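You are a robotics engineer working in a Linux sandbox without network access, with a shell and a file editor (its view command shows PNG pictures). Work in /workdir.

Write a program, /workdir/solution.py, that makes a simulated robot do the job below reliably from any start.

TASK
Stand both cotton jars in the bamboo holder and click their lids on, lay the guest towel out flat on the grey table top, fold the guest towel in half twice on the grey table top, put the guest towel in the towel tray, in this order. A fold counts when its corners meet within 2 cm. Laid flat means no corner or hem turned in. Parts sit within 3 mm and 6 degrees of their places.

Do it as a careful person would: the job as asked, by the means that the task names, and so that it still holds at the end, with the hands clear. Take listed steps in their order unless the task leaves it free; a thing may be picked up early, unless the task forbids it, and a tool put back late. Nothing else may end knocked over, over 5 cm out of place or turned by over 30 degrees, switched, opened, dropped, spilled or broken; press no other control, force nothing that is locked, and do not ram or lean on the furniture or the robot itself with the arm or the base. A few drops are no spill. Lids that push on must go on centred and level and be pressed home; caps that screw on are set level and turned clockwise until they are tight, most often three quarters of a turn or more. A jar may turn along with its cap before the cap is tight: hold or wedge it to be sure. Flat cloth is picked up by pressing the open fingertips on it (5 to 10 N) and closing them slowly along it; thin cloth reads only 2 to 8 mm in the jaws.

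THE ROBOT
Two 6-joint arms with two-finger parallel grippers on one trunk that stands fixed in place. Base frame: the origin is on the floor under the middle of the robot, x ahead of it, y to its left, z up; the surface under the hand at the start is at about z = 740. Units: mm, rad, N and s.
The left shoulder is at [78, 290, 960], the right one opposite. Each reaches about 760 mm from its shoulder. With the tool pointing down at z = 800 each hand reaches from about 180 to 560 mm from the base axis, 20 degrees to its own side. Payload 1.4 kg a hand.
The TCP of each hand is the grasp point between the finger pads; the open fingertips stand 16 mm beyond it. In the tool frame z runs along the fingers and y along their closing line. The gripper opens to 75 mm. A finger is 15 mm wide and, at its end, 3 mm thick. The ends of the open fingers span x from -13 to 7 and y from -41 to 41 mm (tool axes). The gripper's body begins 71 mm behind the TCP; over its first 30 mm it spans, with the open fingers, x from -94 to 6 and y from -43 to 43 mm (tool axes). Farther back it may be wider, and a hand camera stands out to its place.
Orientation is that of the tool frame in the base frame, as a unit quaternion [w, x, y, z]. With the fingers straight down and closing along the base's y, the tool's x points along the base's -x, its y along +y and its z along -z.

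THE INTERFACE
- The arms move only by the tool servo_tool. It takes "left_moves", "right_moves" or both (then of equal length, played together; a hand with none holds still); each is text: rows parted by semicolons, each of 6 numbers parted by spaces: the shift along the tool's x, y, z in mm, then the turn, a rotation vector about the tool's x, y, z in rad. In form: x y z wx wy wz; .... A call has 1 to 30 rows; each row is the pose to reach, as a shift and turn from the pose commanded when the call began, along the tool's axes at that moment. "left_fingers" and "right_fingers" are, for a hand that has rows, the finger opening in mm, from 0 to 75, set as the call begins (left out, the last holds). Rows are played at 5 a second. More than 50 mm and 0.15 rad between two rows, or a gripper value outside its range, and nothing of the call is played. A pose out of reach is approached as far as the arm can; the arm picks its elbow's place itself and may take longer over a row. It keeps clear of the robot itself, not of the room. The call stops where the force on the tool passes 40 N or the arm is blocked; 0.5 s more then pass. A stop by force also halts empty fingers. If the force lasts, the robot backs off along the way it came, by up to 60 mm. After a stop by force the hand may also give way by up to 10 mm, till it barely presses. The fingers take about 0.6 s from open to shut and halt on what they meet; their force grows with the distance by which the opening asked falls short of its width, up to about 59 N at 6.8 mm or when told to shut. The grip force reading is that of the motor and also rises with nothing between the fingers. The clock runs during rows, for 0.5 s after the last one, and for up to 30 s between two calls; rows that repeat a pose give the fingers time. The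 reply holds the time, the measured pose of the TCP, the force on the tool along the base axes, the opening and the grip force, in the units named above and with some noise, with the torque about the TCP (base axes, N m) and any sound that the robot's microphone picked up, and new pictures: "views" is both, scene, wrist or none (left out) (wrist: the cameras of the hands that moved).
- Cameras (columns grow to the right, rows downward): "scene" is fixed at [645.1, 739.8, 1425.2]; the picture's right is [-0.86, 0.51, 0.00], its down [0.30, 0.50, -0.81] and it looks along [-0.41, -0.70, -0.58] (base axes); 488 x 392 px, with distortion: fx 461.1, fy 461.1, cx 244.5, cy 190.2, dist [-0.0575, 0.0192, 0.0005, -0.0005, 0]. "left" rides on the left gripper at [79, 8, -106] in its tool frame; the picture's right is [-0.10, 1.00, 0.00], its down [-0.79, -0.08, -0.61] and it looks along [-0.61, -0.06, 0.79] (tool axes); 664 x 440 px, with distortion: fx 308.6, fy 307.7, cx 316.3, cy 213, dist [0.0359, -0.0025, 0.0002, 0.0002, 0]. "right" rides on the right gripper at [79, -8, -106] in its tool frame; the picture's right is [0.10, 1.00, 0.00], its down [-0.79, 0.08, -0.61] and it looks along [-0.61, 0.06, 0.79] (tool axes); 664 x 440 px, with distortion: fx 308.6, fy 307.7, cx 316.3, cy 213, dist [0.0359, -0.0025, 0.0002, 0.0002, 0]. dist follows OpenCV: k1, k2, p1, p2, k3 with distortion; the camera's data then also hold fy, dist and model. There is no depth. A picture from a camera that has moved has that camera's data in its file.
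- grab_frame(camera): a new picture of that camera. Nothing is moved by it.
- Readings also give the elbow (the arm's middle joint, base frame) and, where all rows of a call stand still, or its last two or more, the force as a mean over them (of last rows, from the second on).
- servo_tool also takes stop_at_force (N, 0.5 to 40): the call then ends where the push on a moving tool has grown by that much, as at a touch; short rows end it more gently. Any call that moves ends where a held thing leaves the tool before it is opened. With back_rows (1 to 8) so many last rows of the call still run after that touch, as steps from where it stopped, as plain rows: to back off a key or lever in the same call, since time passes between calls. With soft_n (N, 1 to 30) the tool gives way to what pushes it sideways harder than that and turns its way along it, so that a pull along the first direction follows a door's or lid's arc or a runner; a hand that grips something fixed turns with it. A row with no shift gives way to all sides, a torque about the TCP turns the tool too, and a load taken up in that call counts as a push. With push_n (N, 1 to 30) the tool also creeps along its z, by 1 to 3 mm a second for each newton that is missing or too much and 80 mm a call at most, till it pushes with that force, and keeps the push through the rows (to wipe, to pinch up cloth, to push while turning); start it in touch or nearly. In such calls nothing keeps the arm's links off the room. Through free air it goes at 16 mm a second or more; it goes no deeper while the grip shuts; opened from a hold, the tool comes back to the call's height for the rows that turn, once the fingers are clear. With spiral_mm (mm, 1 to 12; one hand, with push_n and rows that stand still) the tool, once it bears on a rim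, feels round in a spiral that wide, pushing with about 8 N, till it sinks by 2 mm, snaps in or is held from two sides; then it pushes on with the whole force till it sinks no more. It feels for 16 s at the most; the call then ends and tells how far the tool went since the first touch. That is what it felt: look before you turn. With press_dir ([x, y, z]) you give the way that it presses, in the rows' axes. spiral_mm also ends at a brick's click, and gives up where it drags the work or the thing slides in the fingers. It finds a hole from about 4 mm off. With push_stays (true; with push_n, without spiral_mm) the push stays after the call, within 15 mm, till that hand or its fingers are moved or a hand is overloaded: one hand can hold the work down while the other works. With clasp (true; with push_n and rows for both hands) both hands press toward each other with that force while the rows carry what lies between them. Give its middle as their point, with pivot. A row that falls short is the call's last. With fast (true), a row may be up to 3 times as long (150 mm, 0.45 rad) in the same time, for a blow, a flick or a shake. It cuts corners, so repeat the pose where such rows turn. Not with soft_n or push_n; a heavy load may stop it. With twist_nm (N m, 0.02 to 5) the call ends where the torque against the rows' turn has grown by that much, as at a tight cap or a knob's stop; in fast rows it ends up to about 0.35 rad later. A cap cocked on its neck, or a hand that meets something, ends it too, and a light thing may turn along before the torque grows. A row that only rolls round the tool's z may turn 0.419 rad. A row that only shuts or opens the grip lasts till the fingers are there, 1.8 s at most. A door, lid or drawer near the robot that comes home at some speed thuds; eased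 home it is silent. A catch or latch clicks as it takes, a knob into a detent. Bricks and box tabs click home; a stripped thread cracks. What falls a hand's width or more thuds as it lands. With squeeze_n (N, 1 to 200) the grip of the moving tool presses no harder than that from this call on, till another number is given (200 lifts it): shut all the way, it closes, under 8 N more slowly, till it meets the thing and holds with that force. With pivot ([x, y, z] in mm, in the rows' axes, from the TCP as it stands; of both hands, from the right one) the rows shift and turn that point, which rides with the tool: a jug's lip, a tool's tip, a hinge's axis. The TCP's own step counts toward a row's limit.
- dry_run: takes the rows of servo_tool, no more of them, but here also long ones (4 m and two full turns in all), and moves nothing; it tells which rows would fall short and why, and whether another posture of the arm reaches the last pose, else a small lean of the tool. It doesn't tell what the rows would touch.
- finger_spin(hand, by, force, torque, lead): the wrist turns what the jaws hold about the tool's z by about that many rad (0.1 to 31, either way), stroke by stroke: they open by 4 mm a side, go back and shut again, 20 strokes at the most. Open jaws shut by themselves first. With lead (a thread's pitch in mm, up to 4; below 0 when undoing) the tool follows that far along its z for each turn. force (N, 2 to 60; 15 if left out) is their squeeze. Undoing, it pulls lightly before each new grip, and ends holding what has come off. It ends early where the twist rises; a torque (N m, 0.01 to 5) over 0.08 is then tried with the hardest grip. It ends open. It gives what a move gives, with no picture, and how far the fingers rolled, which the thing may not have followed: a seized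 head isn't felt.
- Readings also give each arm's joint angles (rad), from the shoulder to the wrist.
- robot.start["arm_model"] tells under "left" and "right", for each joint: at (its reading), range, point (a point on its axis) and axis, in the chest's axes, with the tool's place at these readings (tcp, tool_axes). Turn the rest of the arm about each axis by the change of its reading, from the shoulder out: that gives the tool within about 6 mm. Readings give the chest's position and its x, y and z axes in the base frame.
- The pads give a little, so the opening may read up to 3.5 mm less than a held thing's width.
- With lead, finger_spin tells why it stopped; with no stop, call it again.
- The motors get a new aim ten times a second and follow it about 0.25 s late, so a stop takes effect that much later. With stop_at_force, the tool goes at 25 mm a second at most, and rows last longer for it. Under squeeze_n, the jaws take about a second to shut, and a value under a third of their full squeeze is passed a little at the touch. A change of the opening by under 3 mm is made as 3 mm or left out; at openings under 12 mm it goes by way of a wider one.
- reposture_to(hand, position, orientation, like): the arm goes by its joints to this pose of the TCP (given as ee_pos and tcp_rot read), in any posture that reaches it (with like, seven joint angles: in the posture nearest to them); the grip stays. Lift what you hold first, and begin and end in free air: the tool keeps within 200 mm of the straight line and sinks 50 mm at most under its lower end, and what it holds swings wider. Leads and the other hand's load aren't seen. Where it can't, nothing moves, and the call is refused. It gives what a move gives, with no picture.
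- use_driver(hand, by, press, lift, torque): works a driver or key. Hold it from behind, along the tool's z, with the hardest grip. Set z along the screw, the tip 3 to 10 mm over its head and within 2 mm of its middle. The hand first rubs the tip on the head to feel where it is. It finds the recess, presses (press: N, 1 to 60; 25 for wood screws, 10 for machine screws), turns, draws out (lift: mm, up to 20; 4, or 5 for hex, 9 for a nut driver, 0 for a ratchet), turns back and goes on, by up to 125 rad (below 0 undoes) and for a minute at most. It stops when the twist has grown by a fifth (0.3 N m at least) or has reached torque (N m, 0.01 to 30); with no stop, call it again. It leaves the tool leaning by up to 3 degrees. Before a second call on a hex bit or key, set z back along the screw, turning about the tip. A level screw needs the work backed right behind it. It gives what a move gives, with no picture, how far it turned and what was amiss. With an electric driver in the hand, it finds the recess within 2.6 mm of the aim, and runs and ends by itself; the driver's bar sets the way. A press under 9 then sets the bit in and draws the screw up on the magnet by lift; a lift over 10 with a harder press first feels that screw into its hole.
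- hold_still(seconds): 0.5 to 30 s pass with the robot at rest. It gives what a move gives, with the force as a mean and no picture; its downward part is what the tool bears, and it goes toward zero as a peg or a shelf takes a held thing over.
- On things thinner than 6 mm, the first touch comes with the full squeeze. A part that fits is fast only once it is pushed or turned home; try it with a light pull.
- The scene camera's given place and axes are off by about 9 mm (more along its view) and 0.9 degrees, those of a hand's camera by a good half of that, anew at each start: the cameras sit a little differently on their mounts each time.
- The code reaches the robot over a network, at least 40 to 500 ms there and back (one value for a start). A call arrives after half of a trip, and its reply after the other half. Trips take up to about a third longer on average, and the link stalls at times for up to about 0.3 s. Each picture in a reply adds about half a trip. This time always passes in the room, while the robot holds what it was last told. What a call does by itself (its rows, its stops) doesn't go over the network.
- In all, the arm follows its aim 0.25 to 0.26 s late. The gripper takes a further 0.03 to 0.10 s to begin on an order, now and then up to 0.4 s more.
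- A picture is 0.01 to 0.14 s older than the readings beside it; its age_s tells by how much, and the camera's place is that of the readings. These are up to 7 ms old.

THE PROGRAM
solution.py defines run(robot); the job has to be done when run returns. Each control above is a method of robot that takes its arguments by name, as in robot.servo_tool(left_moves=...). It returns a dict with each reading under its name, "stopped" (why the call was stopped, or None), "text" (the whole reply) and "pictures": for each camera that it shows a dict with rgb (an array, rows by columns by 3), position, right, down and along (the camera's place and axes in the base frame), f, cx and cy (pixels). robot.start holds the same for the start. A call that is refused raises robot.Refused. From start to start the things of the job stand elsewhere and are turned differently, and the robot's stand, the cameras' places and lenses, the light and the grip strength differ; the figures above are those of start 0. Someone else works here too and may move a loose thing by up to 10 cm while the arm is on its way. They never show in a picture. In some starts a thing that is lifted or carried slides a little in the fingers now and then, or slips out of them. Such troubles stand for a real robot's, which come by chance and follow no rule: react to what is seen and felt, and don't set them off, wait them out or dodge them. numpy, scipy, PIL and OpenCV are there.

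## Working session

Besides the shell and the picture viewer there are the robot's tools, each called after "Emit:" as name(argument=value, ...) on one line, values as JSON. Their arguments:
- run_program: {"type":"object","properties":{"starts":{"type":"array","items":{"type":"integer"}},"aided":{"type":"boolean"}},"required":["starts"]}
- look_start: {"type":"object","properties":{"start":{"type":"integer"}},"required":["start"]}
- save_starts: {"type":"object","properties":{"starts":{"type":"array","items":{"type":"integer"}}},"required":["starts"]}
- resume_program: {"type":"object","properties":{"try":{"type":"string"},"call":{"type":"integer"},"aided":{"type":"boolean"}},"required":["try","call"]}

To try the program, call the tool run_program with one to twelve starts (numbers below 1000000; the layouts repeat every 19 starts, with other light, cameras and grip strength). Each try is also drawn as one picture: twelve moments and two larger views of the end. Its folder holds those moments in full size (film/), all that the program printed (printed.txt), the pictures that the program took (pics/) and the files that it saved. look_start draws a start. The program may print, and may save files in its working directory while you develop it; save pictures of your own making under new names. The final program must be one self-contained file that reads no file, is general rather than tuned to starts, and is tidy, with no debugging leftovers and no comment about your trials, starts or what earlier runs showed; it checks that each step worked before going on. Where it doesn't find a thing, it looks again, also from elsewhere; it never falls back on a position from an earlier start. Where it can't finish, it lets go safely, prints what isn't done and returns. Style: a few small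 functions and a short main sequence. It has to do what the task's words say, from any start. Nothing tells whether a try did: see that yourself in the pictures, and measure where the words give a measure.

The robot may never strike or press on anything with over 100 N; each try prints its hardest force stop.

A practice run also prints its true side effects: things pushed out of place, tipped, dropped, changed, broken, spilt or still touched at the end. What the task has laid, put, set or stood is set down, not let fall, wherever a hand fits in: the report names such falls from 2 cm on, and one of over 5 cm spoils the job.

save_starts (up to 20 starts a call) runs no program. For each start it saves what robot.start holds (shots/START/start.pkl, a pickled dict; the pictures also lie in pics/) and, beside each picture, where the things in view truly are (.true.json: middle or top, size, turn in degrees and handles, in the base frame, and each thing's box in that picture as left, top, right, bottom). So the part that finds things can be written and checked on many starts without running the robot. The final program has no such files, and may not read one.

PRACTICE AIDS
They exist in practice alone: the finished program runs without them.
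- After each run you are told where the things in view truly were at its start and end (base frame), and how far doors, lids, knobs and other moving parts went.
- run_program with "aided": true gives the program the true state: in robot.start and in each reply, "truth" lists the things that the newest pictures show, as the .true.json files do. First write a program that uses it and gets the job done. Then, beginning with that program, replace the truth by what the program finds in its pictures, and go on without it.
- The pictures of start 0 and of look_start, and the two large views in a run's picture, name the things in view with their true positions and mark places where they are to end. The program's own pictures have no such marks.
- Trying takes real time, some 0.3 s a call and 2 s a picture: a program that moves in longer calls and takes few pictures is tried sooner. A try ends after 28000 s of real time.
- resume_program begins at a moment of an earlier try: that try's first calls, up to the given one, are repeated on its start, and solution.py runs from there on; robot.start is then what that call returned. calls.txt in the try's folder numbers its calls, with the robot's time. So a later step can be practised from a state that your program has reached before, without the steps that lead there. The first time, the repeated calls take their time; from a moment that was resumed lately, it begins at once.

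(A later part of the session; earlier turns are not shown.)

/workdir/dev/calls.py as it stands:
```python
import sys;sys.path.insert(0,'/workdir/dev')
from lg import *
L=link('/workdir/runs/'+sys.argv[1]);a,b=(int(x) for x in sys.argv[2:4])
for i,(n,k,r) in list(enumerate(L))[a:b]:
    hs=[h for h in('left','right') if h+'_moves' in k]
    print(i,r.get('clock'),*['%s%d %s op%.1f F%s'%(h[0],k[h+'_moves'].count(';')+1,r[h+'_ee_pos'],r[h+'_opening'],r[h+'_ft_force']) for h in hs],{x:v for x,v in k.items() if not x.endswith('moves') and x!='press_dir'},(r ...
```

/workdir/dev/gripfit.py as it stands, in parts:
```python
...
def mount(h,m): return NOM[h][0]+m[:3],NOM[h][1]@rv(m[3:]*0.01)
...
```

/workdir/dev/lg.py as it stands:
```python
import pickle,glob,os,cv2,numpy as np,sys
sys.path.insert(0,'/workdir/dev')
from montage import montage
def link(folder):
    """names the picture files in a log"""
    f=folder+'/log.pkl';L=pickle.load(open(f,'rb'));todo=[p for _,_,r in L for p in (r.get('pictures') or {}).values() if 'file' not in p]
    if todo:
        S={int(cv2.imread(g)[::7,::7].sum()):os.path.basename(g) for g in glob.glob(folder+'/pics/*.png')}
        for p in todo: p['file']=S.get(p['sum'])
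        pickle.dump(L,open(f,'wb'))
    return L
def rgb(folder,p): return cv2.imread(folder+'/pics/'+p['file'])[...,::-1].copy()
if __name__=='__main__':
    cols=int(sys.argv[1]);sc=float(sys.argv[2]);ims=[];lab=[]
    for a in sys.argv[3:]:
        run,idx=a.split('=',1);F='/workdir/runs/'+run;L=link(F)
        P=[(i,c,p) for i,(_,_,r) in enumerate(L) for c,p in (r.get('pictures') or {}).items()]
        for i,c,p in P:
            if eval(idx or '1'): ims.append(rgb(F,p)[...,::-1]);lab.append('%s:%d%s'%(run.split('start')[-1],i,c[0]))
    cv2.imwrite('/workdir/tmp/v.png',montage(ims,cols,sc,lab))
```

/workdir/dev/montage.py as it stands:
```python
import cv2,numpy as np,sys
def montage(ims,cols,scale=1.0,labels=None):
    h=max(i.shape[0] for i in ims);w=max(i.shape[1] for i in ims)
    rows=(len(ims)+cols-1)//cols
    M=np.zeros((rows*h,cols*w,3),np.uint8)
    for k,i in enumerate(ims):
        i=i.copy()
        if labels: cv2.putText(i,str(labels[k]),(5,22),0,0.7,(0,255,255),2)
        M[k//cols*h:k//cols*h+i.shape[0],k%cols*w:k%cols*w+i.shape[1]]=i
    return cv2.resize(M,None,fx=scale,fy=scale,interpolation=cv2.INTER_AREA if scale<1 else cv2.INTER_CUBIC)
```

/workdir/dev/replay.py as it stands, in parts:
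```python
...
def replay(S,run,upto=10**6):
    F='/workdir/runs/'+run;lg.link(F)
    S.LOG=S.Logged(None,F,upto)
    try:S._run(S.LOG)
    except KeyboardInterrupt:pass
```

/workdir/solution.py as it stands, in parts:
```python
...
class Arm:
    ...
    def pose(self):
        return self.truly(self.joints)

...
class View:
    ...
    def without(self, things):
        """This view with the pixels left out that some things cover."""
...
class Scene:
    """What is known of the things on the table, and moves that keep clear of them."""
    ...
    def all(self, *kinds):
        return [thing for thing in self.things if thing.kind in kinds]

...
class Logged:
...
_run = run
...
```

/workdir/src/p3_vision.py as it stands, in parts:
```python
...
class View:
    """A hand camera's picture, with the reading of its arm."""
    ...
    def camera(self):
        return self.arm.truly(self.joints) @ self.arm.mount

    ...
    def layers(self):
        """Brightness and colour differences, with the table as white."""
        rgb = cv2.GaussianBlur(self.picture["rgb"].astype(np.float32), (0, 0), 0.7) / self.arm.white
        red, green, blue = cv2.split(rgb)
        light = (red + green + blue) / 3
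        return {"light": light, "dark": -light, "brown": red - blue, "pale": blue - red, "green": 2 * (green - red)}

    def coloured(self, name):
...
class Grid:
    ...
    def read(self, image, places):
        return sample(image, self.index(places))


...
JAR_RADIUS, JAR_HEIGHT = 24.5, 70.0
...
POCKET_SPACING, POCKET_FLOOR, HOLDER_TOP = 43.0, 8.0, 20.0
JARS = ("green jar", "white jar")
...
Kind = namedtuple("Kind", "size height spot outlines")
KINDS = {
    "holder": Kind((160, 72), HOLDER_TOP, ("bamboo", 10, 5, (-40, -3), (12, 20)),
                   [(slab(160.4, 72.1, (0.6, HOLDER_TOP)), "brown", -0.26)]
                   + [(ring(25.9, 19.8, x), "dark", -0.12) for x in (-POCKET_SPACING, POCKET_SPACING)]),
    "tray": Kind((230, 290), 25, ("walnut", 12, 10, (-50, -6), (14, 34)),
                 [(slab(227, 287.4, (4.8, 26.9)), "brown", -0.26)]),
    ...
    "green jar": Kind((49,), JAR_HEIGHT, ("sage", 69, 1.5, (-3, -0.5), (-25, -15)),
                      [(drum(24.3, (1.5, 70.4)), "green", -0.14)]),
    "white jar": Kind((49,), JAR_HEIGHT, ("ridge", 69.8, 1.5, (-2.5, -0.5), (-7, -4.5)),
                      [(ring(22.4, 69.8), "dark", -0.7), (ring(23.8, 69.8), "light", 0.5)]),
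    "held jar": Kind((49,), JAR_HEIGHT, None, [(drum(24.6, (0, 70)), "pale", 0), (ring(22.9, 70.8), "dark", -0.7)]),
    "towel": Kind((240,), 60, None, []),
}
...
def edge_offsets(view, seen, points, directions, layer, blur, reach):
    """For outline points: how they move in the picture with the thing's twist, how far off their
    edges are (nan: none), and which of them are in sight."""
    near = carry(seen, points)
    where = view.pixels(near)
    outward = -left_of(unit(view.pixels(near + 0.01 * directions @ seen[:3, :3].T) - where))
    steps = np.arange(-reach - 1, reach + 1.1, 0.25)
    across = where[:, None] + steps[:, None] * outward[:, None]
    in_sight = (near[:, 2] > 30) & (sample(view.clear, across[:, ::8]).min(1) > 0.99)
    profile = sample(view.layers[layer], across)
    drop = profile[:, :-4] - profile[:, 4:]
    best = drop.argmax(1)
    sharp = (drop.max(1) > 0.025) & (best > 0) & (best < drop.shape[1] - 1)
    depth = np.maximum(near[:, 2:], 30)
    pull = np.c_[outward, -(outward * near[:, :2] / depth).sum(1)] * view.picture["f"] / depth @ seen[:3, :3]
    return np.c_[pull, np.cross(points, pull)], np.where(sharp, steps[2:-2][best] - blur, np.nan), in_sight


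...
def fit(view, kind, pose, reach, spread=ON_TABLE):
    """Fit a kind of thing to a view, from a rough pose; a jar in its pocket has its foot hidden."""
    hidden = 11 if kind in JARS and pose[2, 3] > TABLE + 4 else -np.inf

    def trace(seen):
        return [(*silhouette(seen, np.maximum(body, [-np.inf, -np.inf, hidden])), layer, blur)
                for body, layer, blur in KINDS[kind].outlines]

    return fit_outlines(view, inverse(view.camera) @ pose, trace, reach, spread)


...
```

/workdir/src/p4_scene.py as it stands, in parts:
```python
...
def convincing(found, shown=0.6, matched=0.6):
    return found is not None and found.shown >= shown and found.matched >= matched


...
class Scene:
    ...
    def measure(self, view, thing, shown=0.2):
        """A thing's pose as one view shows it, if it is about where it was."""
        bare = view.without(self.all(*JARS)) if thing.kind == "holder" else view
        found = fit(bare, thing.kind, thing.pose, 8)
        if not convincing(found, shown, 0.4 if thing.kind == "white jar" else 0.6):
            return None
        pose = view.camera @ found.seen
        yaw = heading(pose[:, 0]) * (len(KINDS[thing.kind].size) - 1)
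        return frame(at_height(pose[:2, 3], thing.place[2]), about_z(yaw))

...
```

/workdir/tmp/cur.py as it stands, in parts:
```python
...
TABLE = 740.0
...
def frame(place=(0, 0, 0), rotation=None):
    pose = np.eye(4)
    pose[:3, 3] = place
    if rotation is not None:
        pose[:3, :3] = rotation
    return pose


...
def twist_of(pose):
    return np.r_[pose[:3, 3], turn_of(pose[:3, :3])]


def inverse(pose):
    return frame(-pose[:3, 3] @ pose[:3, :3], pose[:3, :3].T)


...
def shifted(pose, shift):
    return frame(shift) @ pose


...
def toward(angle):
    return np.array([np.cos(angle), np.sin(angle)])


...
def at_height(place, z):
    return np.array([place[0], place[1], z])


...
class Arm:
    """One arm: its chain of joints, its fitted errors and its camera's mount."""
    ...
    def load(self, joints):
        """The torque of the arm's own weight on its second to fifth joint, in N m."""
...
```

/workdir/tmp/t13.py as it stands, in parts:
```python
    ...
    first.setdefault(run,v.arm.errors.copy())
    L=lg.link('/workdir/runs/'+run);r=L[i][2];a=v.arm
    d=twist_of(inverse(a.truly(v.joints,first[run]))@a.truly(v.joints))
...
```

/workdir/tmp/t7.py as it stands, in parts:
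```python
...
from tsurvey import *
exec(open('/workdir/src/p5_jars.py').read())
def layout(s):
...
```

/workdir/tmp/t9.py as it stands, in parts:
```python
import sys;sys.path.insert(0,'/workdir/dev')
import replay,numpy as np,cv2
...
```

```bash
cd /workdir; grep "take\|at grip" runs/018_start14/dbg.txt | sed -n 4,9p; python3 dev/calls.py 018_start14 37 44; grep "take\|at grip" runs/018_start12/dbg.txt | sed -n 4,8p;  python3 dev/calls.py 018_start12 41 48; python3 dev/calls.py 018_start10 23 35;  python3 dev/calls.py 018_start10 51 64; python3 dev/lg.py 3 0.7 "018_start14=38<i<42" "018_start12=42<i<46" "018_start10=i in (27,29,31,52,58)" "018_start2=i in (43,47,49,53)"
```

```text
[38] take green jar 3.2 [683.6 154.2 740. ]
[40] take green jar None [683.6 154.2 740. ]
[45] take green jar 2.8 [684.4 155.3 740. ]
[47] take green jar None [684.4 155.3 740. ]
[52] take green jar 1.7 [684.5 156.  740. ]
[54] take green jar None [684.5 156.  740. ]
37 112.0 l9 [628.5, 164.3, 867.6] op75.0 F[-1.7, 0.4, 2.1] {'left_fingers': 75}  
38 112.9 l1 [628.5, 164.4, 867.5] op75.0 F[-1.9, 0.5, 1.4] {'views': 'wrist'}  
39 114.6 l3 [657.2, 152.8, 835.9] op75.0 F[-8.9, 3.4, 0.7] {'left_fingers': 75}  
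40 115.5 l1 [657.3, 152.9, 836.2] op75.0 F[-6.3, 2.5, 0.2] {'views': 'wrist'}  
41 116.6 l2 [626.0, 161.5, 865.4] op75.0 F[6.8, -2.0, -1.3] {}  
42 118.7 l7 [574.6, 172.7, 991.0] op75.0 F[-7.6, 2.7, -3.4] {}  
43 119.5 l1 [574.6, 172.7, 991.1] op75.0 F[-6.6, 1.6, -4.0] {'views': 'wrist'}  
[42] take white jar 2.2 [620.9 295.1 740. ]
[44] take white jar None [620.9 295.1 740. ]
[49] take white jar 1.4 [621.9 294.7 740. ]
[51] take white jar None [621.9 294.7 740. ]
[56] take white jar 2.5 [621.7 296.2 740. ]
41 105.0 l9 [579.7, 294.7, 873.0] op74.9 F[-1.5, -0.1, 2.7] {'left_fingers': 75}  
42 106.0 l1 [579.7, 294.7, 872.9] op74.9 F[-0.4, -0.5, 2.1] {'views': 'wrist'}  
43 107.8 l3 [600.0, 297.3, 833.2] op74.9 F[-7.2, -0.4, 1.2] {'left_fingers': 75}  
44 108.6 l1 [600.0, 297.3, 833.3] op74.9 F[-5.7, 0.1, 1.2] {'views': 'wrist'}  
45 109.8 l2 [578.9, 297.3, 871.1] op74.9 F[5.9, -1.1, -1.2] {}  
46 111.9 l7 [527.5, 293.6, 992.2] op74.9 F[-0.4, 0.2, -1.9] {}  
47 112.8 l1 [527.5, 293.5, 992.3] op74.9 F[0.0, 0.1, -1.7] {'views': 'wrist'}  
23 71.7 l1 [328.4, 300.6, 833.1] op74.9 F[0.3, 1.1, 2.5] {'views': 'wrist'}  
24 74.6 l9 [328.5, 299.1, 782.6] op74.9 F[-0.9, 0.2, 2.7] {'left_fingers': 75}  
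25 77.4 l6 [328.4, 299.0, 782.2] op48.1 F[-0.3, 0.0, 0.6] {'squeeze_n': 40, 'left_fingers': 0}  
26 79.9 l9 [490.6, 253.4, 857.7] op47.3 F[-7.5, -0.3, -0.8] {}  
27 80.8 l1 [490.6, 253.4, 857.7] op47.3 F[-6.5, 1.1, -0.9] {'views': 'wrist'}  
28 84.3 l9 [304.3, 293.0, 883.2] op47.3 F[4.1, -0.6, 0.0] {}  
29 85.2 l1 [304.3, 293.1, 883.2] op47.3 F[2.8, -1.2, -0.8] {'views': 'wrist'}  
30 89.0 l13 [323.3, 298.8, 828.3] op46.8 F[1.3, -0.6, 0.5] {'stop_at_force': 18}  
31 89.8 l1 [323.2, 298.8, 828.2] op46.8 F[-0.6, -0.1, 0.3] {'views': 'wrist'}  
32 91.6 l3 [324.2, 299.2, 821.4] op46.8 F[-1.8, -0.6, 8.1] {'stop_at_force': 14}  
33 93.2 l4 [323.7, 298.5, 820.3] op65.8 F[-1.1, 0.1, 2.8] {'left_fingers': 66}  
34 95.1 l6 [302.8, 293.3, 905.1] op65.8 F[0.3, 1.6, -3.6] {}  
51 128.0 l13 [229.5, 346.3, 878.7] op74.9 F[2.9, 0.5, -1.1] {'left_fingers': 75}  
52 128.9 l1 [229.5, 346.3, 878.7] op74.9 F[2.7, 0.2, -0.4] {'views': 'wrist'}  
53 130.7 l5 [213.4, 329.9, 980.4] op74.9 F[0.3, 1.8, -1.1] {}  
54 131.6 l1 [213.4, 329.9, 980.4] op74.9 F[0.4, 0.3, -1.6] {'views': 'wrist'}  
55 134.0 l5 [228.6, 345.7, 879.9] op74.9 F[2.2, -0.4, 0.1] {'left_fingers': 75}  
56 134.8 l1 [228.5, 345.6, 879.9] op74.9 F[0.7, 0.1, 1.0] {'views': 'wrist'}  
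57 136.5 l3 [222.4, 343.6, 835.4] op74.9 F[-0.2, 0.3, 1.9] {'left_fingers': 75}  
58 137.3 l1 [222.3, 343.7, 835.4] op74.9 F[-0.3, 0.2, 2.0] {'views': 'wrist'}  
59 138.6 l2 [229.8, 345.3, 877.4] op74.9 F[-0.9, 0.5, -2.6] {}  
60 140.2 l5 [214.8, 329.6, 980.2] op74.9 F[-0.6, 1.3, -2.4] {}  
61 141.1 l1 [214.9, 329.6, 980.2] op74.9 F[0.0, 1.0, -1.3] {'views': 'wrist'}  
62 143.7 l9 [236.0, 346.3, 981.4] op74.9 F[-0.8, -1.1, -0.5] {}  
63 144.5 l1 [236.0, 346.3, 981.4] op74.9 F[-1.4, -1.2, 0.2] {'views': 'wrist'}  
```

View /workdir/tmp/v.png

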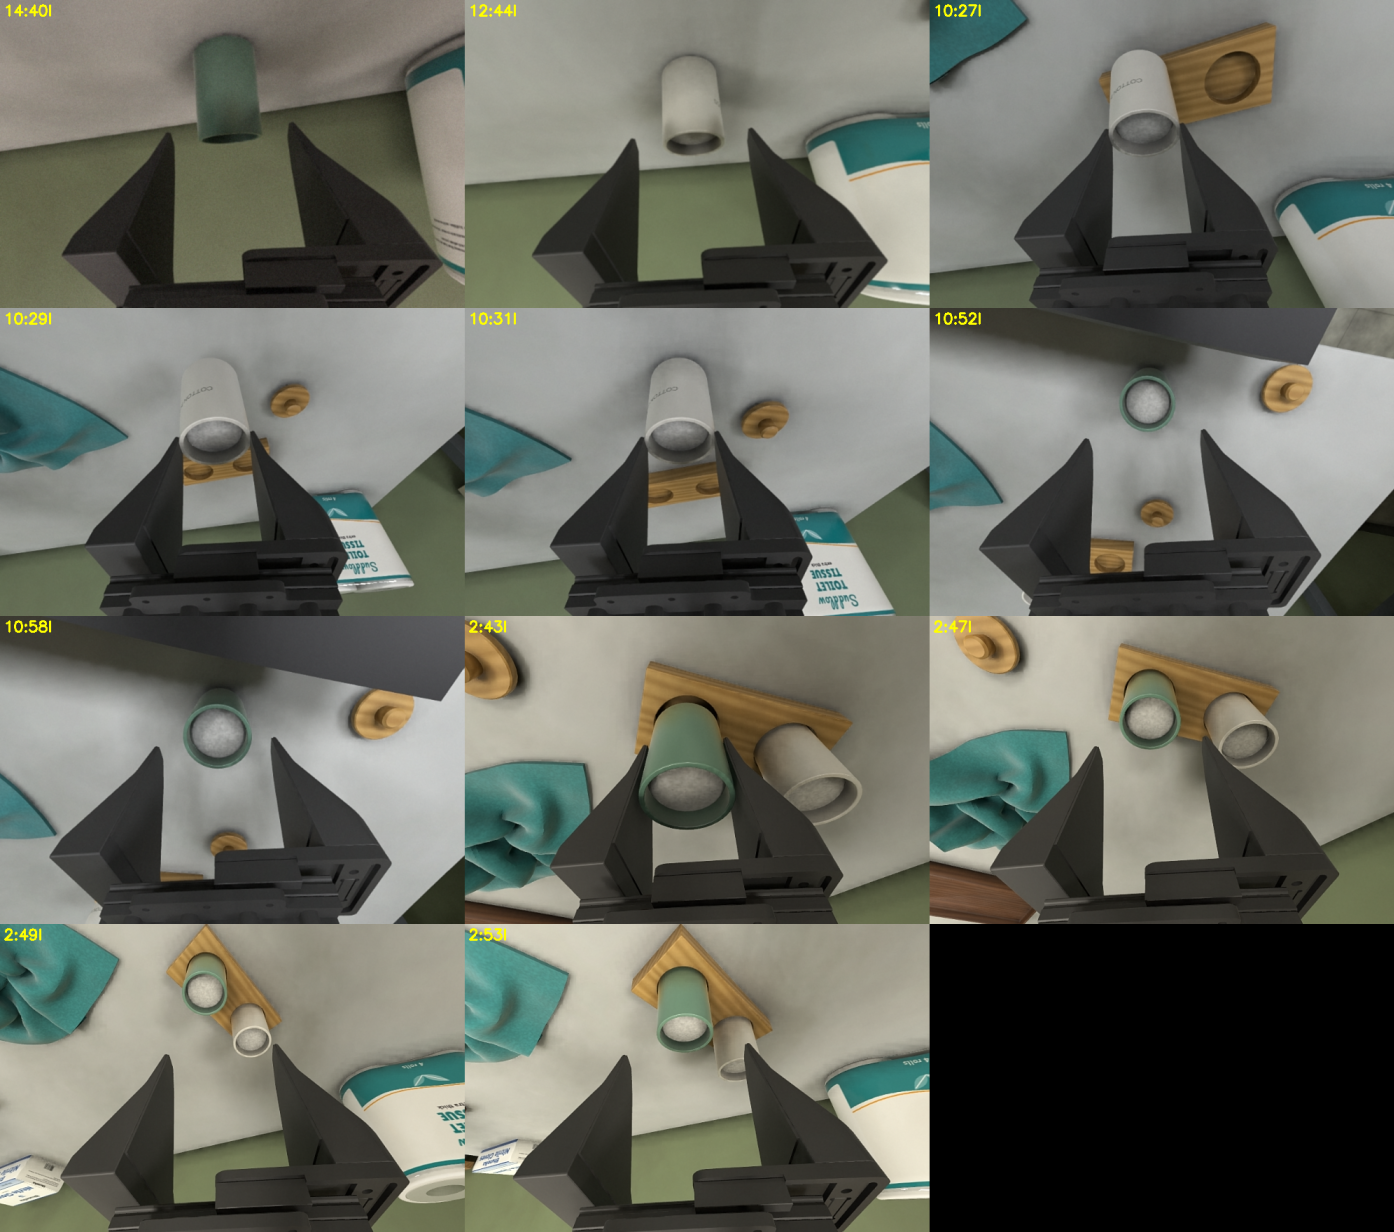

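```bash
cd /workdir; cat > dev/collect.py <<'E'
"""collects (view, kind, expected pose, truth) of all measure/see_held calls of logged runs"""
import sys,os,pickle,importlib.util,copy,numpy as np
sys.path.insert(0,'/workdir/dev');import lg
def run_module(run):
    spec=importlib.util.spec_from_file_location('m','/workdir/runs/%s/solution.py'%run);S=importlib.util.module_from_spec(spec);spec.loader.exec_module(S);return S
def pack(S,view):
    return dict(pic={k:v for k,v in view.picture.items() if k!='rgb'},name=view.arm.name,errors=view.arm.errors.copy(),mount=view.arm.mount.copy(),white=view.arm.white,joints=view.joints,opening=view.opening,clear=np.packbits(view.clear))
for run in sys.argv[1:]:
    S=run_module(run);S.DBG=lambda*a:0;out=[]
    om=S.Scene.measure
    def measure(self,view,thing,shown=0.2):
        r=om(self,view,thing,shown)
        bare = view.without(self.all(*S.JARS)) if thing.kind == "holder" else view
        out.append(dict(run=run,call=len(S.LOG.log)-1,view=pack(S,bare),kind=thing.kind,pose=thing.pose.copy(),res=r,truth=S.LOG.last.get('truth'),own=thing in self.things,what='measure'));return r
    S.Scene.measure=measure
    oh=S.see_held
    def see_held(view):
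        if not hasattr(view.arm.held,'first'):view.arm.held.first=view.arm.held.pose.copy()
        out.append(dict(run=run,call=len(S.LOG.log)-1,view=pack(S,view),kind=view.arm.held.kind,pose=view.arm.held.first.copy(),truth=S.LOG.last.get('truth'),what='held'));return oh(view)
    S.see_held=see_held
    F='/workdir/runs/'+run;lg.link(F);S.LOG=S.Logged(None,F,10**6)
    try:S._run(S.LOG)
    except BaseException as e:print(run,repr(e)[:60])
    pickle.dump(out,open('/workdir/tmp/fits_%s.pkl'%run,'wb'))
E
cd tmp; ls ../runs | grep "^01[78]" > list.txt; time (cat list.txt | xargs -P2 -n5 python3 ../dev/collect.py); ls fits_* | wc -l
```

```text
017_start16 AttributeError("'NoneType' object has no attribute 'place'")
017_start18 Failed('a green jar would not go into its place')
018_start14 Failed('a green jar would not go into its place')
20
real	5m41.746s
user	10m57.824s
sys	0m3.810s
```

```bash
cd /workdir; cat > dev/fitset.py <<'E'
import sys,glob,pickle,numpy as np,cv2
sys.path.insert(0,'/workdir/dev');import replay
S=replay.load()
def cases(pat='*'):
    return [c for f in sorted(glob.glob('/workdir/tmp/fits_%s.pkl'%pat)) for c in pickle.load(open(f,'rb'))]
def view(c):
    v=c['view'];a=S.Arm(v['name']);a.errors,a.mount,a.white,a.joints,a.opening=v['errors'],v['mount'],v['white'],v['joints'],v['opening']
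    pic=dict(v['pic'],rgb=cv2.imread('/workdir/runs/%s/pics/%s'%(c['run'],v['pic']['file']))[...,::-1].copy())
    w=S.View(a,pic,[]);w.clear=np.unpackbits(v['clear']).reshape(440,664)>0;return w
NAME={'green jar':'cotton pad jar','white jar':'cotton bud jar','lid':'bamboo lid','holder':'bamboo holder'}
def trueplace(c):
    T=[np.array(t['middle'],float) for t in (c['truth'] or []) if t.get('name',t.get('what'))==NAME[c['kind']]]
    return min(T,key=lambda p:np.linalg.norm(p[:2]-c['pose'][:2,3])) if T else None
E
cat > tmp/t10.py <<'E'
import sys;sys.path.insert(0,'/workdir/dev')
from fitset import *
C=cases();print(len(C));print(C[0]['truth'][:2] if isinstance(C[0]['truth'],list) else C[0]['truth'])
E
python3 tmp/t10.py | cut -c1-600
```

```text
1135
[{'name': 'bamboo holder', 'centre': [527.0, 192.0, 750.0], 'size': [160.0, 73.0, 20.0], 'yaw': -112.0, 'tilt': 0, 'foot_top_z': [740.0, 760.0]}, {'name': 'cotton bud jar', 'centre': [230.0, 400.0, 775.0], 'size': [49.0, 49.0, 70.0], 'yaw': 92.0, 'tilt': 0, 'foot_top_z': [740.0, 810.0]}]
```

```bash
cd /workdir; sed -i "s/np.array(t\['middle'\],float)/np.array(t['centre'],float)/; s/t.get('name',t.get('what'))/t['name']/" dev/fitset.py; cat > tmp/t10.py <<'E'
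import sys;sys.path.insert(0,'/workdir/dev')
from fitset import *
np.set_printoptions(precision=2,suppress=True,linewidth=200)
C=cases();seen=set();D=[]
for c in C:
    if c['what']!='measure' or c['kind'] not in S.JARS or not c['own'] or (c['run'],c['call'],c['kind']) in seen: continue
    seen.add((c['run'],c['call'],c['kind']))
    t=trueplace(c)
    if t is None or np.linalg.norm(t[:2]-c['pose'][:2,3])>22 or abs(t[2]-35-c['pose'][2,3])>3: continue
    D.append(c)
pickle.dump(D,open('tmp/jarset.pkl','wb'))
for kind in S.JARS:
    R=[]
    for c in D:
        if c['kind']!=kind:continue
        v=view(c);f=S.fit(v,kind,c['pose'],8);d=v.camera[:3,3]-c['pose'][:3,3]-[0,0,70]
        R.append((f.matched if f else 0,f.shown if f else 0,np.degrees(np.arctan2(d[2],np.hypot(*d[:2]))),c['pose'][2,3],c['run'],c['call']))
    R.sort();print(kind,len(R),np.percentile([r[0] for r in R],[5,10,25,50,75]))
    for r in R[:22]:print('  %.2f %.2f el%.0f z%.0f %s %d'%r)
E
python3 tmp/t10.py | cut -c1-600
```

```text
green jar 125 [0.48 0.52 0.6  0.7  0.78]
  0.41 1.00 el10 z740 018_start14 107
  0.43 1.00 el63 z748 018_start37 50
  0.44 1.00 el10 z740 018_start14 75
  0.46 0.78 el68 z748 018_start6 69
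  0.46 1.00 el10 z740 018_start14 61
  0.46 1.00 el10 z740 018_start14 100
  0.48 0.79 el68 z748 018_start6 84
  0.48 1.00 el10 z740 018_start14 40
  0.48 1.00 el10 z740 018_start14 68
  0.49 1.00 el10 z740 018_start14 47
  0.49 1.00 el10 z740 018_start14 54
  0.51 1.00 el65 z748 018_start10 77
  0.52 1.00 el10 z740 018_start14 93
  0.52 0.79 el59 z748 018_start10 101
  0.53 1.00 el9 z740 018_start14 86
  0.54 0.71 el68 z748 018_start6 76
  0.54 1.00 el69 z740 018_start10 58
  0.54 1.00 el61 z748 018_start12 38
  0.55 1.00 el64 z748 018_start2 47
  0.56 0.82 el58 z748 018_start37 74
  0.57 0.78 el58 z748 018_start12 124
  0.57 1.00 el76 z740 018_start10 52
white jar 107 [0.31 0.38 0.66 0.79 0.86]
  0.00 0.00 el59 z748 017_start18 34
  0.06 1.00 el60 z748 017_start18 36
  0.28 1.00 el24 z740 018_start12 93
  0.28 1.00 el24 z740 018_start12 65
  0.30 1.00 el24 z740 018_start12 100
  0.31 1.00 el24 z740 018_start12 72
  0.31 1.00 el25 z740 018_start12 86
  0.32 1.00 el24 z740 018_start12 79
  0.32 1.00 el25 z740 018_start12 58
  0.33 1.00 el24 z740 018_start12 44
  0.33 1.00 el25 z740 018_start12 51
  0.42 1.00 el25 z748 018_start7 53
  0.48 0.65 el26 z748 018_start8 80
  0.51 1.00 el38 z740 017_start5 38
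  0.52 1.00 el49 z740 017_start0 36
  0.53 1.00 el60 z740 018_start6 23
  0.53 1.00 el6 z740 018_start8 47
  0.58 1.00 el26 z740 018_start7 40
  0.59 0.81 el27 z748 017_start15 84
  0.60 1.00 el44 z740 018_start18 23
  0.61 1.00 el36 z740 018_start4 23
  0.62 1.00 el6 z740 017_start15 23
```

```bash
cd /workdir; cat > tmp/t11.py <<'E'
import sys;sys.path.insert(0,'/workdir/dev')
from fitset import *
np.set_printoptions(precision=2,suppress=True,linewidth=200)
D=[c for c in pickle.load(open('tmp/jarset.pkl','rb')) if c['run']!='017_start18' or c['call']<30]
rng=np.random.default_rng(0)
ring,drum=S.ring,S.drum
VAR={'green jar':{
 'old':[(drum(24.3,(1.5,70.4)),'green',-0.14)],
 'soft':[(drum(24.3,(1.5,70.4)),'gsoft',-0.14)],
 'norm':[(drum(24.3,(1.5,70.4)),'gnorm',-0.14)],
 'normsoft':[(drum(24.3,(1.5,70.4)),'gnsoft',-0.14)],
 'pale':[(drum(24.3,(1.5,70.4)),'cyan',-0.14)],
 },'white jar':{
 'old':S.KINDS['white jar'].outlines,
 'held':S.KINDS['held jar'].outlines,
 'light':S.KINDS['white jar'].outlines[:1]+[(drum(24.3,(1.5,70.4)),'light',0.3)],
 'any':S.KINDS['white jar'].outlines[:1]+[(drum(24.3,(1.5,70.4)),'any',0.0)],
 'any3':S.KINDS['white jar'].outlines+[(drum(24.3,(1.5,70.4)),'any',0.0)],
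 }}
import inspect
src=inspect.getsource(S.edge_offsets).replace("    best = drop.argmax(1)","    drop = abs(drop) if layer=='any' else drop\n    best = drop.argmax(1)");exec(src,S.__dict__)
for kind in S.JARS:
    R={k:[] for k in VAR[kind]}
    for c in D:
        if c['kind']!=kind:continue
        v=view(c);L=v.layers;L['any']=L['light']
        L['gsoft']=cv2.GaussianBlur(L['green'],(0,0),1.0);L['gnorm']=L['green']/(L['light']+0.05);L['gnsoft']=cv2.GaussianBlur(L['gnorm'],(0,0),1.0);L['cyan']=cv2.GaussianBlur((L['green']+L['pale'])/(L['light']+0.05),(0,0),1.0)
        a=rng.uniform(0,6.3);sh=[S.shifted(c['pose'],S.at_height(S.toward(a+k*2)*r,0)) for k,r in enumerate((25,45,80))]
        for k,o in VAR[kind].items():
            S.KINDS[kind]=S.KINDS[kind]._replace(outlines=o)
            f=S.fit(v,kind,c['pose'],8);g=[S.fit(v,kind,p,8) for p in sh]
            g=[x.matched if x and x.shown>0.2 and np.linalg.norm((v.camera@x.seen-c['pose'])[:2,3])>10 else 0 for x in g]
            R[k].append([f.matched if f else 0,*((v.camera@f.seen-c['pose'])[:2,3] if f else (0,0)),*g])
    for k,r in R.items():
        r=np.array(r);print(kind,k,'true',np.percentile(r[:,0],[0,2,5,10,25,50]),'false',np.percentile(r[:,3:],[50,90,97,99,100]),'err',np.percentile(np.hypot(r[:,1],r[:,2]),[50,90,98]))
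E
time python3 tmp/t11.py | cut -c1-600
```

```text
green jar old true [0.41 0.45 0.48 0.52 0.6  0.7 ] false [0.   0.16 0.24 0.34 0.48] err [1.46 3.4  6.09]
green jar soft true [0.4  0.47 0.5  0.53 0.61 0.72] false [0.   0.16 0.26 0.3  0.52] err [1.39 3.44 5.94]
green jar norm true [0.52 0.57 0.62 0.64 0.69 0.76] false [0.   0.21 0.33 0.37 0.53] err [1.63 3.85 5.82]
green jar normsoft true [0.57 0.6  0.64 0.69 0.76 0.82] false [0.   0.17 0.27 0.39 0.53] err [1.7  3.91 6.23]
green jar pale true [0.49 0.61 0.64 0.66 0.74 0.81] false [0.   0.2  0.29 0.45 0.55] err [1.67 3.85 6.14]
white jar old true [0.28 0.3  0.32 0.5  0.67 0.79] false [0.   0.15 0.22 0.33 0.63] err [1.7  3.22 4.41]
white jar held true [0.18 0.18 0.19 0.2  0.26 0.29] false [0.   0.08 0.14 0.21 0.28] err [3.57 5.95 7.8 ]
white jar light true [0.44 0.5  0.54 0.59 0.72 0.87] false [0.04 0.16 0.24 0.39 0.52] err [1.65 4.   6.02]
white jar any true [0.46 0.55 0.64 0.66 0.72 0.81] false [0.06 0.18 0.28 0.42 0.65] err [1.42 3.4  3.99]
white jar any3 true [0.44 0.46 0.47 0.52 0.68 0.78] false [0.06 0.16 0.21 0.35 0.43] err [1.42 3.02 3.78]
real	0m48.882s
user	0m48.928s
sys	0m0.144s
```

```bash
cd /workdir; python3 - <<'E'
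def sub(f,a,b,n=1):
    s=open(f).read(); assert s.count(a)>=1,(f,a); open(f,'w').write(s.replace(a,b)) 
p3,p4,p5='src/p3_vision.py','src/p4_scene.py','src/p5_jars.py'
sub(p3,'''        return {"light": light, "dark": -light, "brown": red - blue, "pale": blue - red, "green": 2 * (green - red)}
''','''        return {"light": light, "dark": -light, "either": light, "brown": red - blue, "green": 2 * (green - red),
                "tint": cv2.GaussianBlur(2 * (green - red) / (light + 0.05), (0, 0), 1.0)}
''')
sub(p3,'''[(drum(24.3, (1.5, 70.4)), "green", -0.14)]),''','''[(drum(24.3, (1.5, 70.4)), "tint", -0.14)]),''')
sub(p3,'''[(ring(22.4, 69.8), "dark", -0.7), (ring(23.8, 69.8), "light", 0.5)]),
    "held jar": Kind((49,), JAR_HEIGHT, None, [(drum(24.6, (0, 70)), "pale", 0), (ring(22.9, 70.8), "dark", -0.7)]),
''','''[(ring(22.4, 69.8), "dark", -0.7), (ring(23.8, 69.8), "light", 0.5),
                       (drum(24.3, (1.5, 70.4)), "either", 0)]),
''')
sub(p3,'''    best = drop.argmax(1)
''','''    drop = abs(drop) if layer == "either" else drop
    best = drop.argmax(1)
''')
sub(p3,'''hidden = 11 if kind in JARS and pose[2, 3] > TABLE + 4 else -np.inf''','''hidden = 11 if kind in JARS and abs(pose[2, 3] - TABLE - POCKET_FLOOR) < 4 else -np.inf''')
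sub(p4,'''convincing(found, shown, 0.4 if thing.kind == "white jar" else 0.6)''','''convincing(found, shown, {"white jar": 0.38, "green jar": 0.45}.get(thing.kind, 0.6))''')
E
cat > tmp/t12.py <<'E'
import sys;sys.path.insert(0,'/workdir/dev')
from fitset import *
np.set_printoptions(precision=2,suppress=True,linewidth=200)
D=[c for c in cases() if c['what']=='held' and c['kind']!='lid']
for kind in S.JARS:
  for name,sp in dict(a=[2,2,3,.015,.015,.3],b=[.3,.3,6,.002,.002,.3],c=[.1,.1,6,.001,.001,.3]).items():
    R=[]
    for c in D:
        if c['kind']!=kind:continue
        v=view(c);base=v.arm.pose@c['pose']
        F=[S.fit(v,kind,base@S.frame([0,0,-z]),8,np.array(sp)) for z in (0,7,14,21,28,35,42)]
        f=max([f for f in F if f],key=lambda f:f.matched)
        R.append([f.matched,*S.twist_of(S.inverse(base)@v.camera@f.seen)[:3],F[0].matched if F[0] else 0])
        if name=='b' and (abs(R[-1][3])>4 or R[-1][0]<.3):print('   ',c['run'],c['call'],np.array(R[-1]))
    R=np.array(R);print(kind,name,len(R),'matched',np.percentile(R[:,0],[0,10,50]),'xy',np.percentile(np.hypot(R[:,1],R[:,2]),[50,90]),'z',np.percentile(R[:,3],[10,50,90]))
E
time python3 tmp/t12.py | cut -c1-600
```

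```text
green jar a 40 matched [0.49 0.63 0.86] xy [1.23 6.43] z [-1.15  0.35  2.16]
    018_start13 27 [  0.39  -0.05   0.2  -32.89   0.22]
    018_start13 29 [0.45 0.2  0.3  8.62 0.45]
    018_start13 31 [  0.31  -0.28  -0.53 -32.75   0.13]
    018_start2 71 [ 0.8  -2.51  1.18  8.18  0.8 ]
    018_start2 73 [ 0.71 -2.95  1.22  8.4   0.71]
    018_start8 37 [ 0.31  0.34 -0.83 -6.47  0.23]
    018_start8 39 [ 0.43  0.14 -1.28 -6.77  0.26]
green jar b 40 matched [0.31 0.39 0.81] xy [0.8  1.75] z [-2.84  0.09  2.46]
green jar c 40 matched [0.17 0.27 0.63] xy [0.14 0.28] z [-3.98 -0.31  2.58]
white jar a 42 matched [0.2  0.35 0.6 ] xy [1.37 4.48] z [-0.69  0.87  2.88]
    017_start18 27 [  0.33  -0.16  -0.42 -29.64   0.15]
    017_start3 32 [ 0.24 -0.25  0.19  3.22  0.24]
    018_start10 27 [  0.25   0.06  -0.28 -48.12   0.13]
    018_start10 29 [  0.34  -0.18  -0.14 -33.16   0.09]
    018_start10 31 [  0.27  -0.56   0.66 -32.59   0.11]
    018_start7 49 [ 0.15 -0.23  0.41 -2.57  0.15]
    018_start8 51 [0.24 0.05 0.29 2.54 0.24]
    018_start8 53 [  0.11   0.2   -0.3  -15.04   0.1 ]
white jar b 42 matched [0.11 0.25 0.45] xy [0.49 1.39] z [-13.79   0.34   1.71]
white jar c 42 matched [0.14 0.24 0.38] xy [0.08 0.18] z [-18.51   0.12   2.49]
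real	0m34.065s
user	0m32.875s
sys	0m1.341s
```

```bash
cd /workdir; for s in 13 8; do echo == $s; cat runs/018_start$s/dbg.txt | cut -c1-150 | tail -n +2 | head -24; done; python3 dev/calls.py 018_start13 24 34;  python3 dev/lg.py 3 0.7 "018_start13=i in (27,29,31)" "018_start8=i in (37,39,53)"
```

```text
== 13
[18] PLAN green jar left [ 10.  -23.1  -2.8] 0.5
[21] take green jar 0.8 [397.6 155.1 740. ]
[23] take green jar 0.2 [397.7 155.3 740. ]
[24] at grip [-0.1  1.3 -1.2]
[27] held green jar [15.2 -3.1 23.5] [ -0.9   6.6 -10.4] [0.68, 0.58, 0.63, 0.6, 0.67, 0.59, 0.65, 0.6, 0.69, 0.66, 0.65, 0.66, 0.66, 0.67, 0.68, 0.66
[29] held UNSEEN green jar
[30] over False [-0. -1.  7.] [-0.6 -0.3  0.6] 
[31] held UNSEEN green jar
[32] down False [ 0.3 -0.5  1.8] [-0.4 -1.7 10.5] 
[34] PLAN white jar left [10.  11.9 -2.8] 0.5
[36] take white jar 1.7 [448.7 380.1 740. ]
[38] take white jar 1.0 [447.8 379.6 740. ]
[39] at grip [ 0.9  1.2 -0.8]
[42] held white jar [-1.5  0.1 -1.1] [ 0.3 -1.  -0.1] [0.68, 0.71, 0.67]
[42] support holder 8.7 [549.9 235.7 740. ]
[43] over False [-1.6 -0.9 20.5] [ 2.1 -0.4  1.5] 
[44] held white jar [3.4 0.4 6.3] [-0.8  5.6  3. ] [0.45, 0.49, 0.51]
[45] down False [-2.3  0.2 -5.3] [ 3.5 -0.1 -1.4] 
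[48] holder 1.0
[48] confirm [-1.  -1.4  0. ]
[48] PLAN green jar left [ 10.  -23.2 -12.6] 0.6
[50] take green jar 2.2 [398.2 153.2 740. ]
[52] take green jar 0.5 [397.8 153.  740. ]
[53] at grip [ 0.9  1.  -1.6]
== 8
[18] PLAN green jar right [20.  42.8 19.9] 0.9
[21] take green jar 0.4 [430.4  43.1 740. ]
[23] take green jar 0.8 [429.7  43.6 740. ]
[24] at grip [-0.3  0.2 -1.4]
[27] held green jar [ 2.1  0.1 -2.2] [ 0.  -0.  -0.1] [0.58, 0.56, 0.56]
[27] support holder 1.8 [526.6 -88.6 740. ]
[28] over False [-1.4 -0.1 19.7] [ 3.3  0.9 -0.5] 
[29] held green jar [ 4.4 -1.1 -4. ] [ -0.8  -1.1 -15.9] [0.51, 0.53, 0.55]
[30] down True [-3.3 -2.4 12.7] [8.9 3.4 2.6] {'stopped in row 8 (right hand)': "the force on the tool changed by as much as was asked; the commanded 
[31] spiral [-14.1  -7.    2.1] [-1.6 -0.5  1.5] {'the right tool went since the first touch': [-12.7, -5.6, -10.0], 'stopped in row 4 (right hand)': 
[32] held green jar [-4.3  0.6 -6.1] [ 4.3 -1.2  1.1] [0.42]
[33] down False [-4.3 -0.6  8.3] [-8.7 -3.9 15.5] 
[34] spiral [ 1.9 -1.3  9.7] [3.6 2.5 9.8] {'the right tool went since the first touch': [4.7, 2.3, 0.0]}
[37] held green jar [4.9 0.6 6.8] [-7.7  4.3 -3.4] [0.52]
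[37] support holder 3.3 [525.8 -85.5 740. ]
[38] over False [-0.  -1.8 19. ] [-5.  -2.3  0.8] 
[39] held green jar [ 5.1  0.8 -4.1] [ -0.3   1.9 -24.5] [0.39, 0.44]
[40] down False [0.8 0.8 0.4] [-6.2 -3.1  5.4] 
[43] holder 4.1
[43] confirm [2.4 0.7 0. ]
[43] PLAN white jar right [50.  11.8 29.3] 1.7
[45] take white jar 2.8 [ 695.5 -164.6  740. ]
[47] take white jar 2.2 [ 693.3 -164.8  740. ]
[48] at grip [-2.2  0.2 -0.1]
24 77.1 l9 [392.7, 157.5, 783.2] op75.0 F[-2.6, 0.4, 0.9] {'left_fingers': 75}  
25 80.1 l6 [394.8, 157.0, 783.2] op47.6 F[0.7, -0.5, 0.4] {'squeeze_n': 40, 'left_fingers': 0}  
26 82.5 l8 [535.4, 278.3, 856.3] op48.2 F[2.8, 0.2, 0.0] {}  
27 83.6 l1 [535.3, 278.2, 856.2] op48.2 F[-0.2, -0.7, -0.3] {'views': 'wrist'}  
28 87.7 l8 [378.0, 160.0, 872.2] op48.2 F[4.6, -1.8, -0.1] {}  
29 88.7 l1 [378.0, 160.0, 872.2] op48.2 F[3.5, -2.0, -0.7] {'views': 'wrist'}  
30 92.9 l13 [396.2, 153.8, 816.3] op48.2 F[-0.6, -0.3, 0.6] {'stop_at_force': 18}  
31 93.9 l1 [396.1, 153.8, 816.3] op48.2 F[0.1, 0.1, 1.1] {'views': 'wrist'}  
32 96.3 l3 [396.4, 154.3, 811.0] op48.2 F[-0.4, -1.7, 10.5] {'stop_at_force': 14}  
33 98.5 l4 [395.9, 154.6, 811.1] op66.2 F[1.4, -0.9, 0.2] {'left_fingers': 66}  
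```

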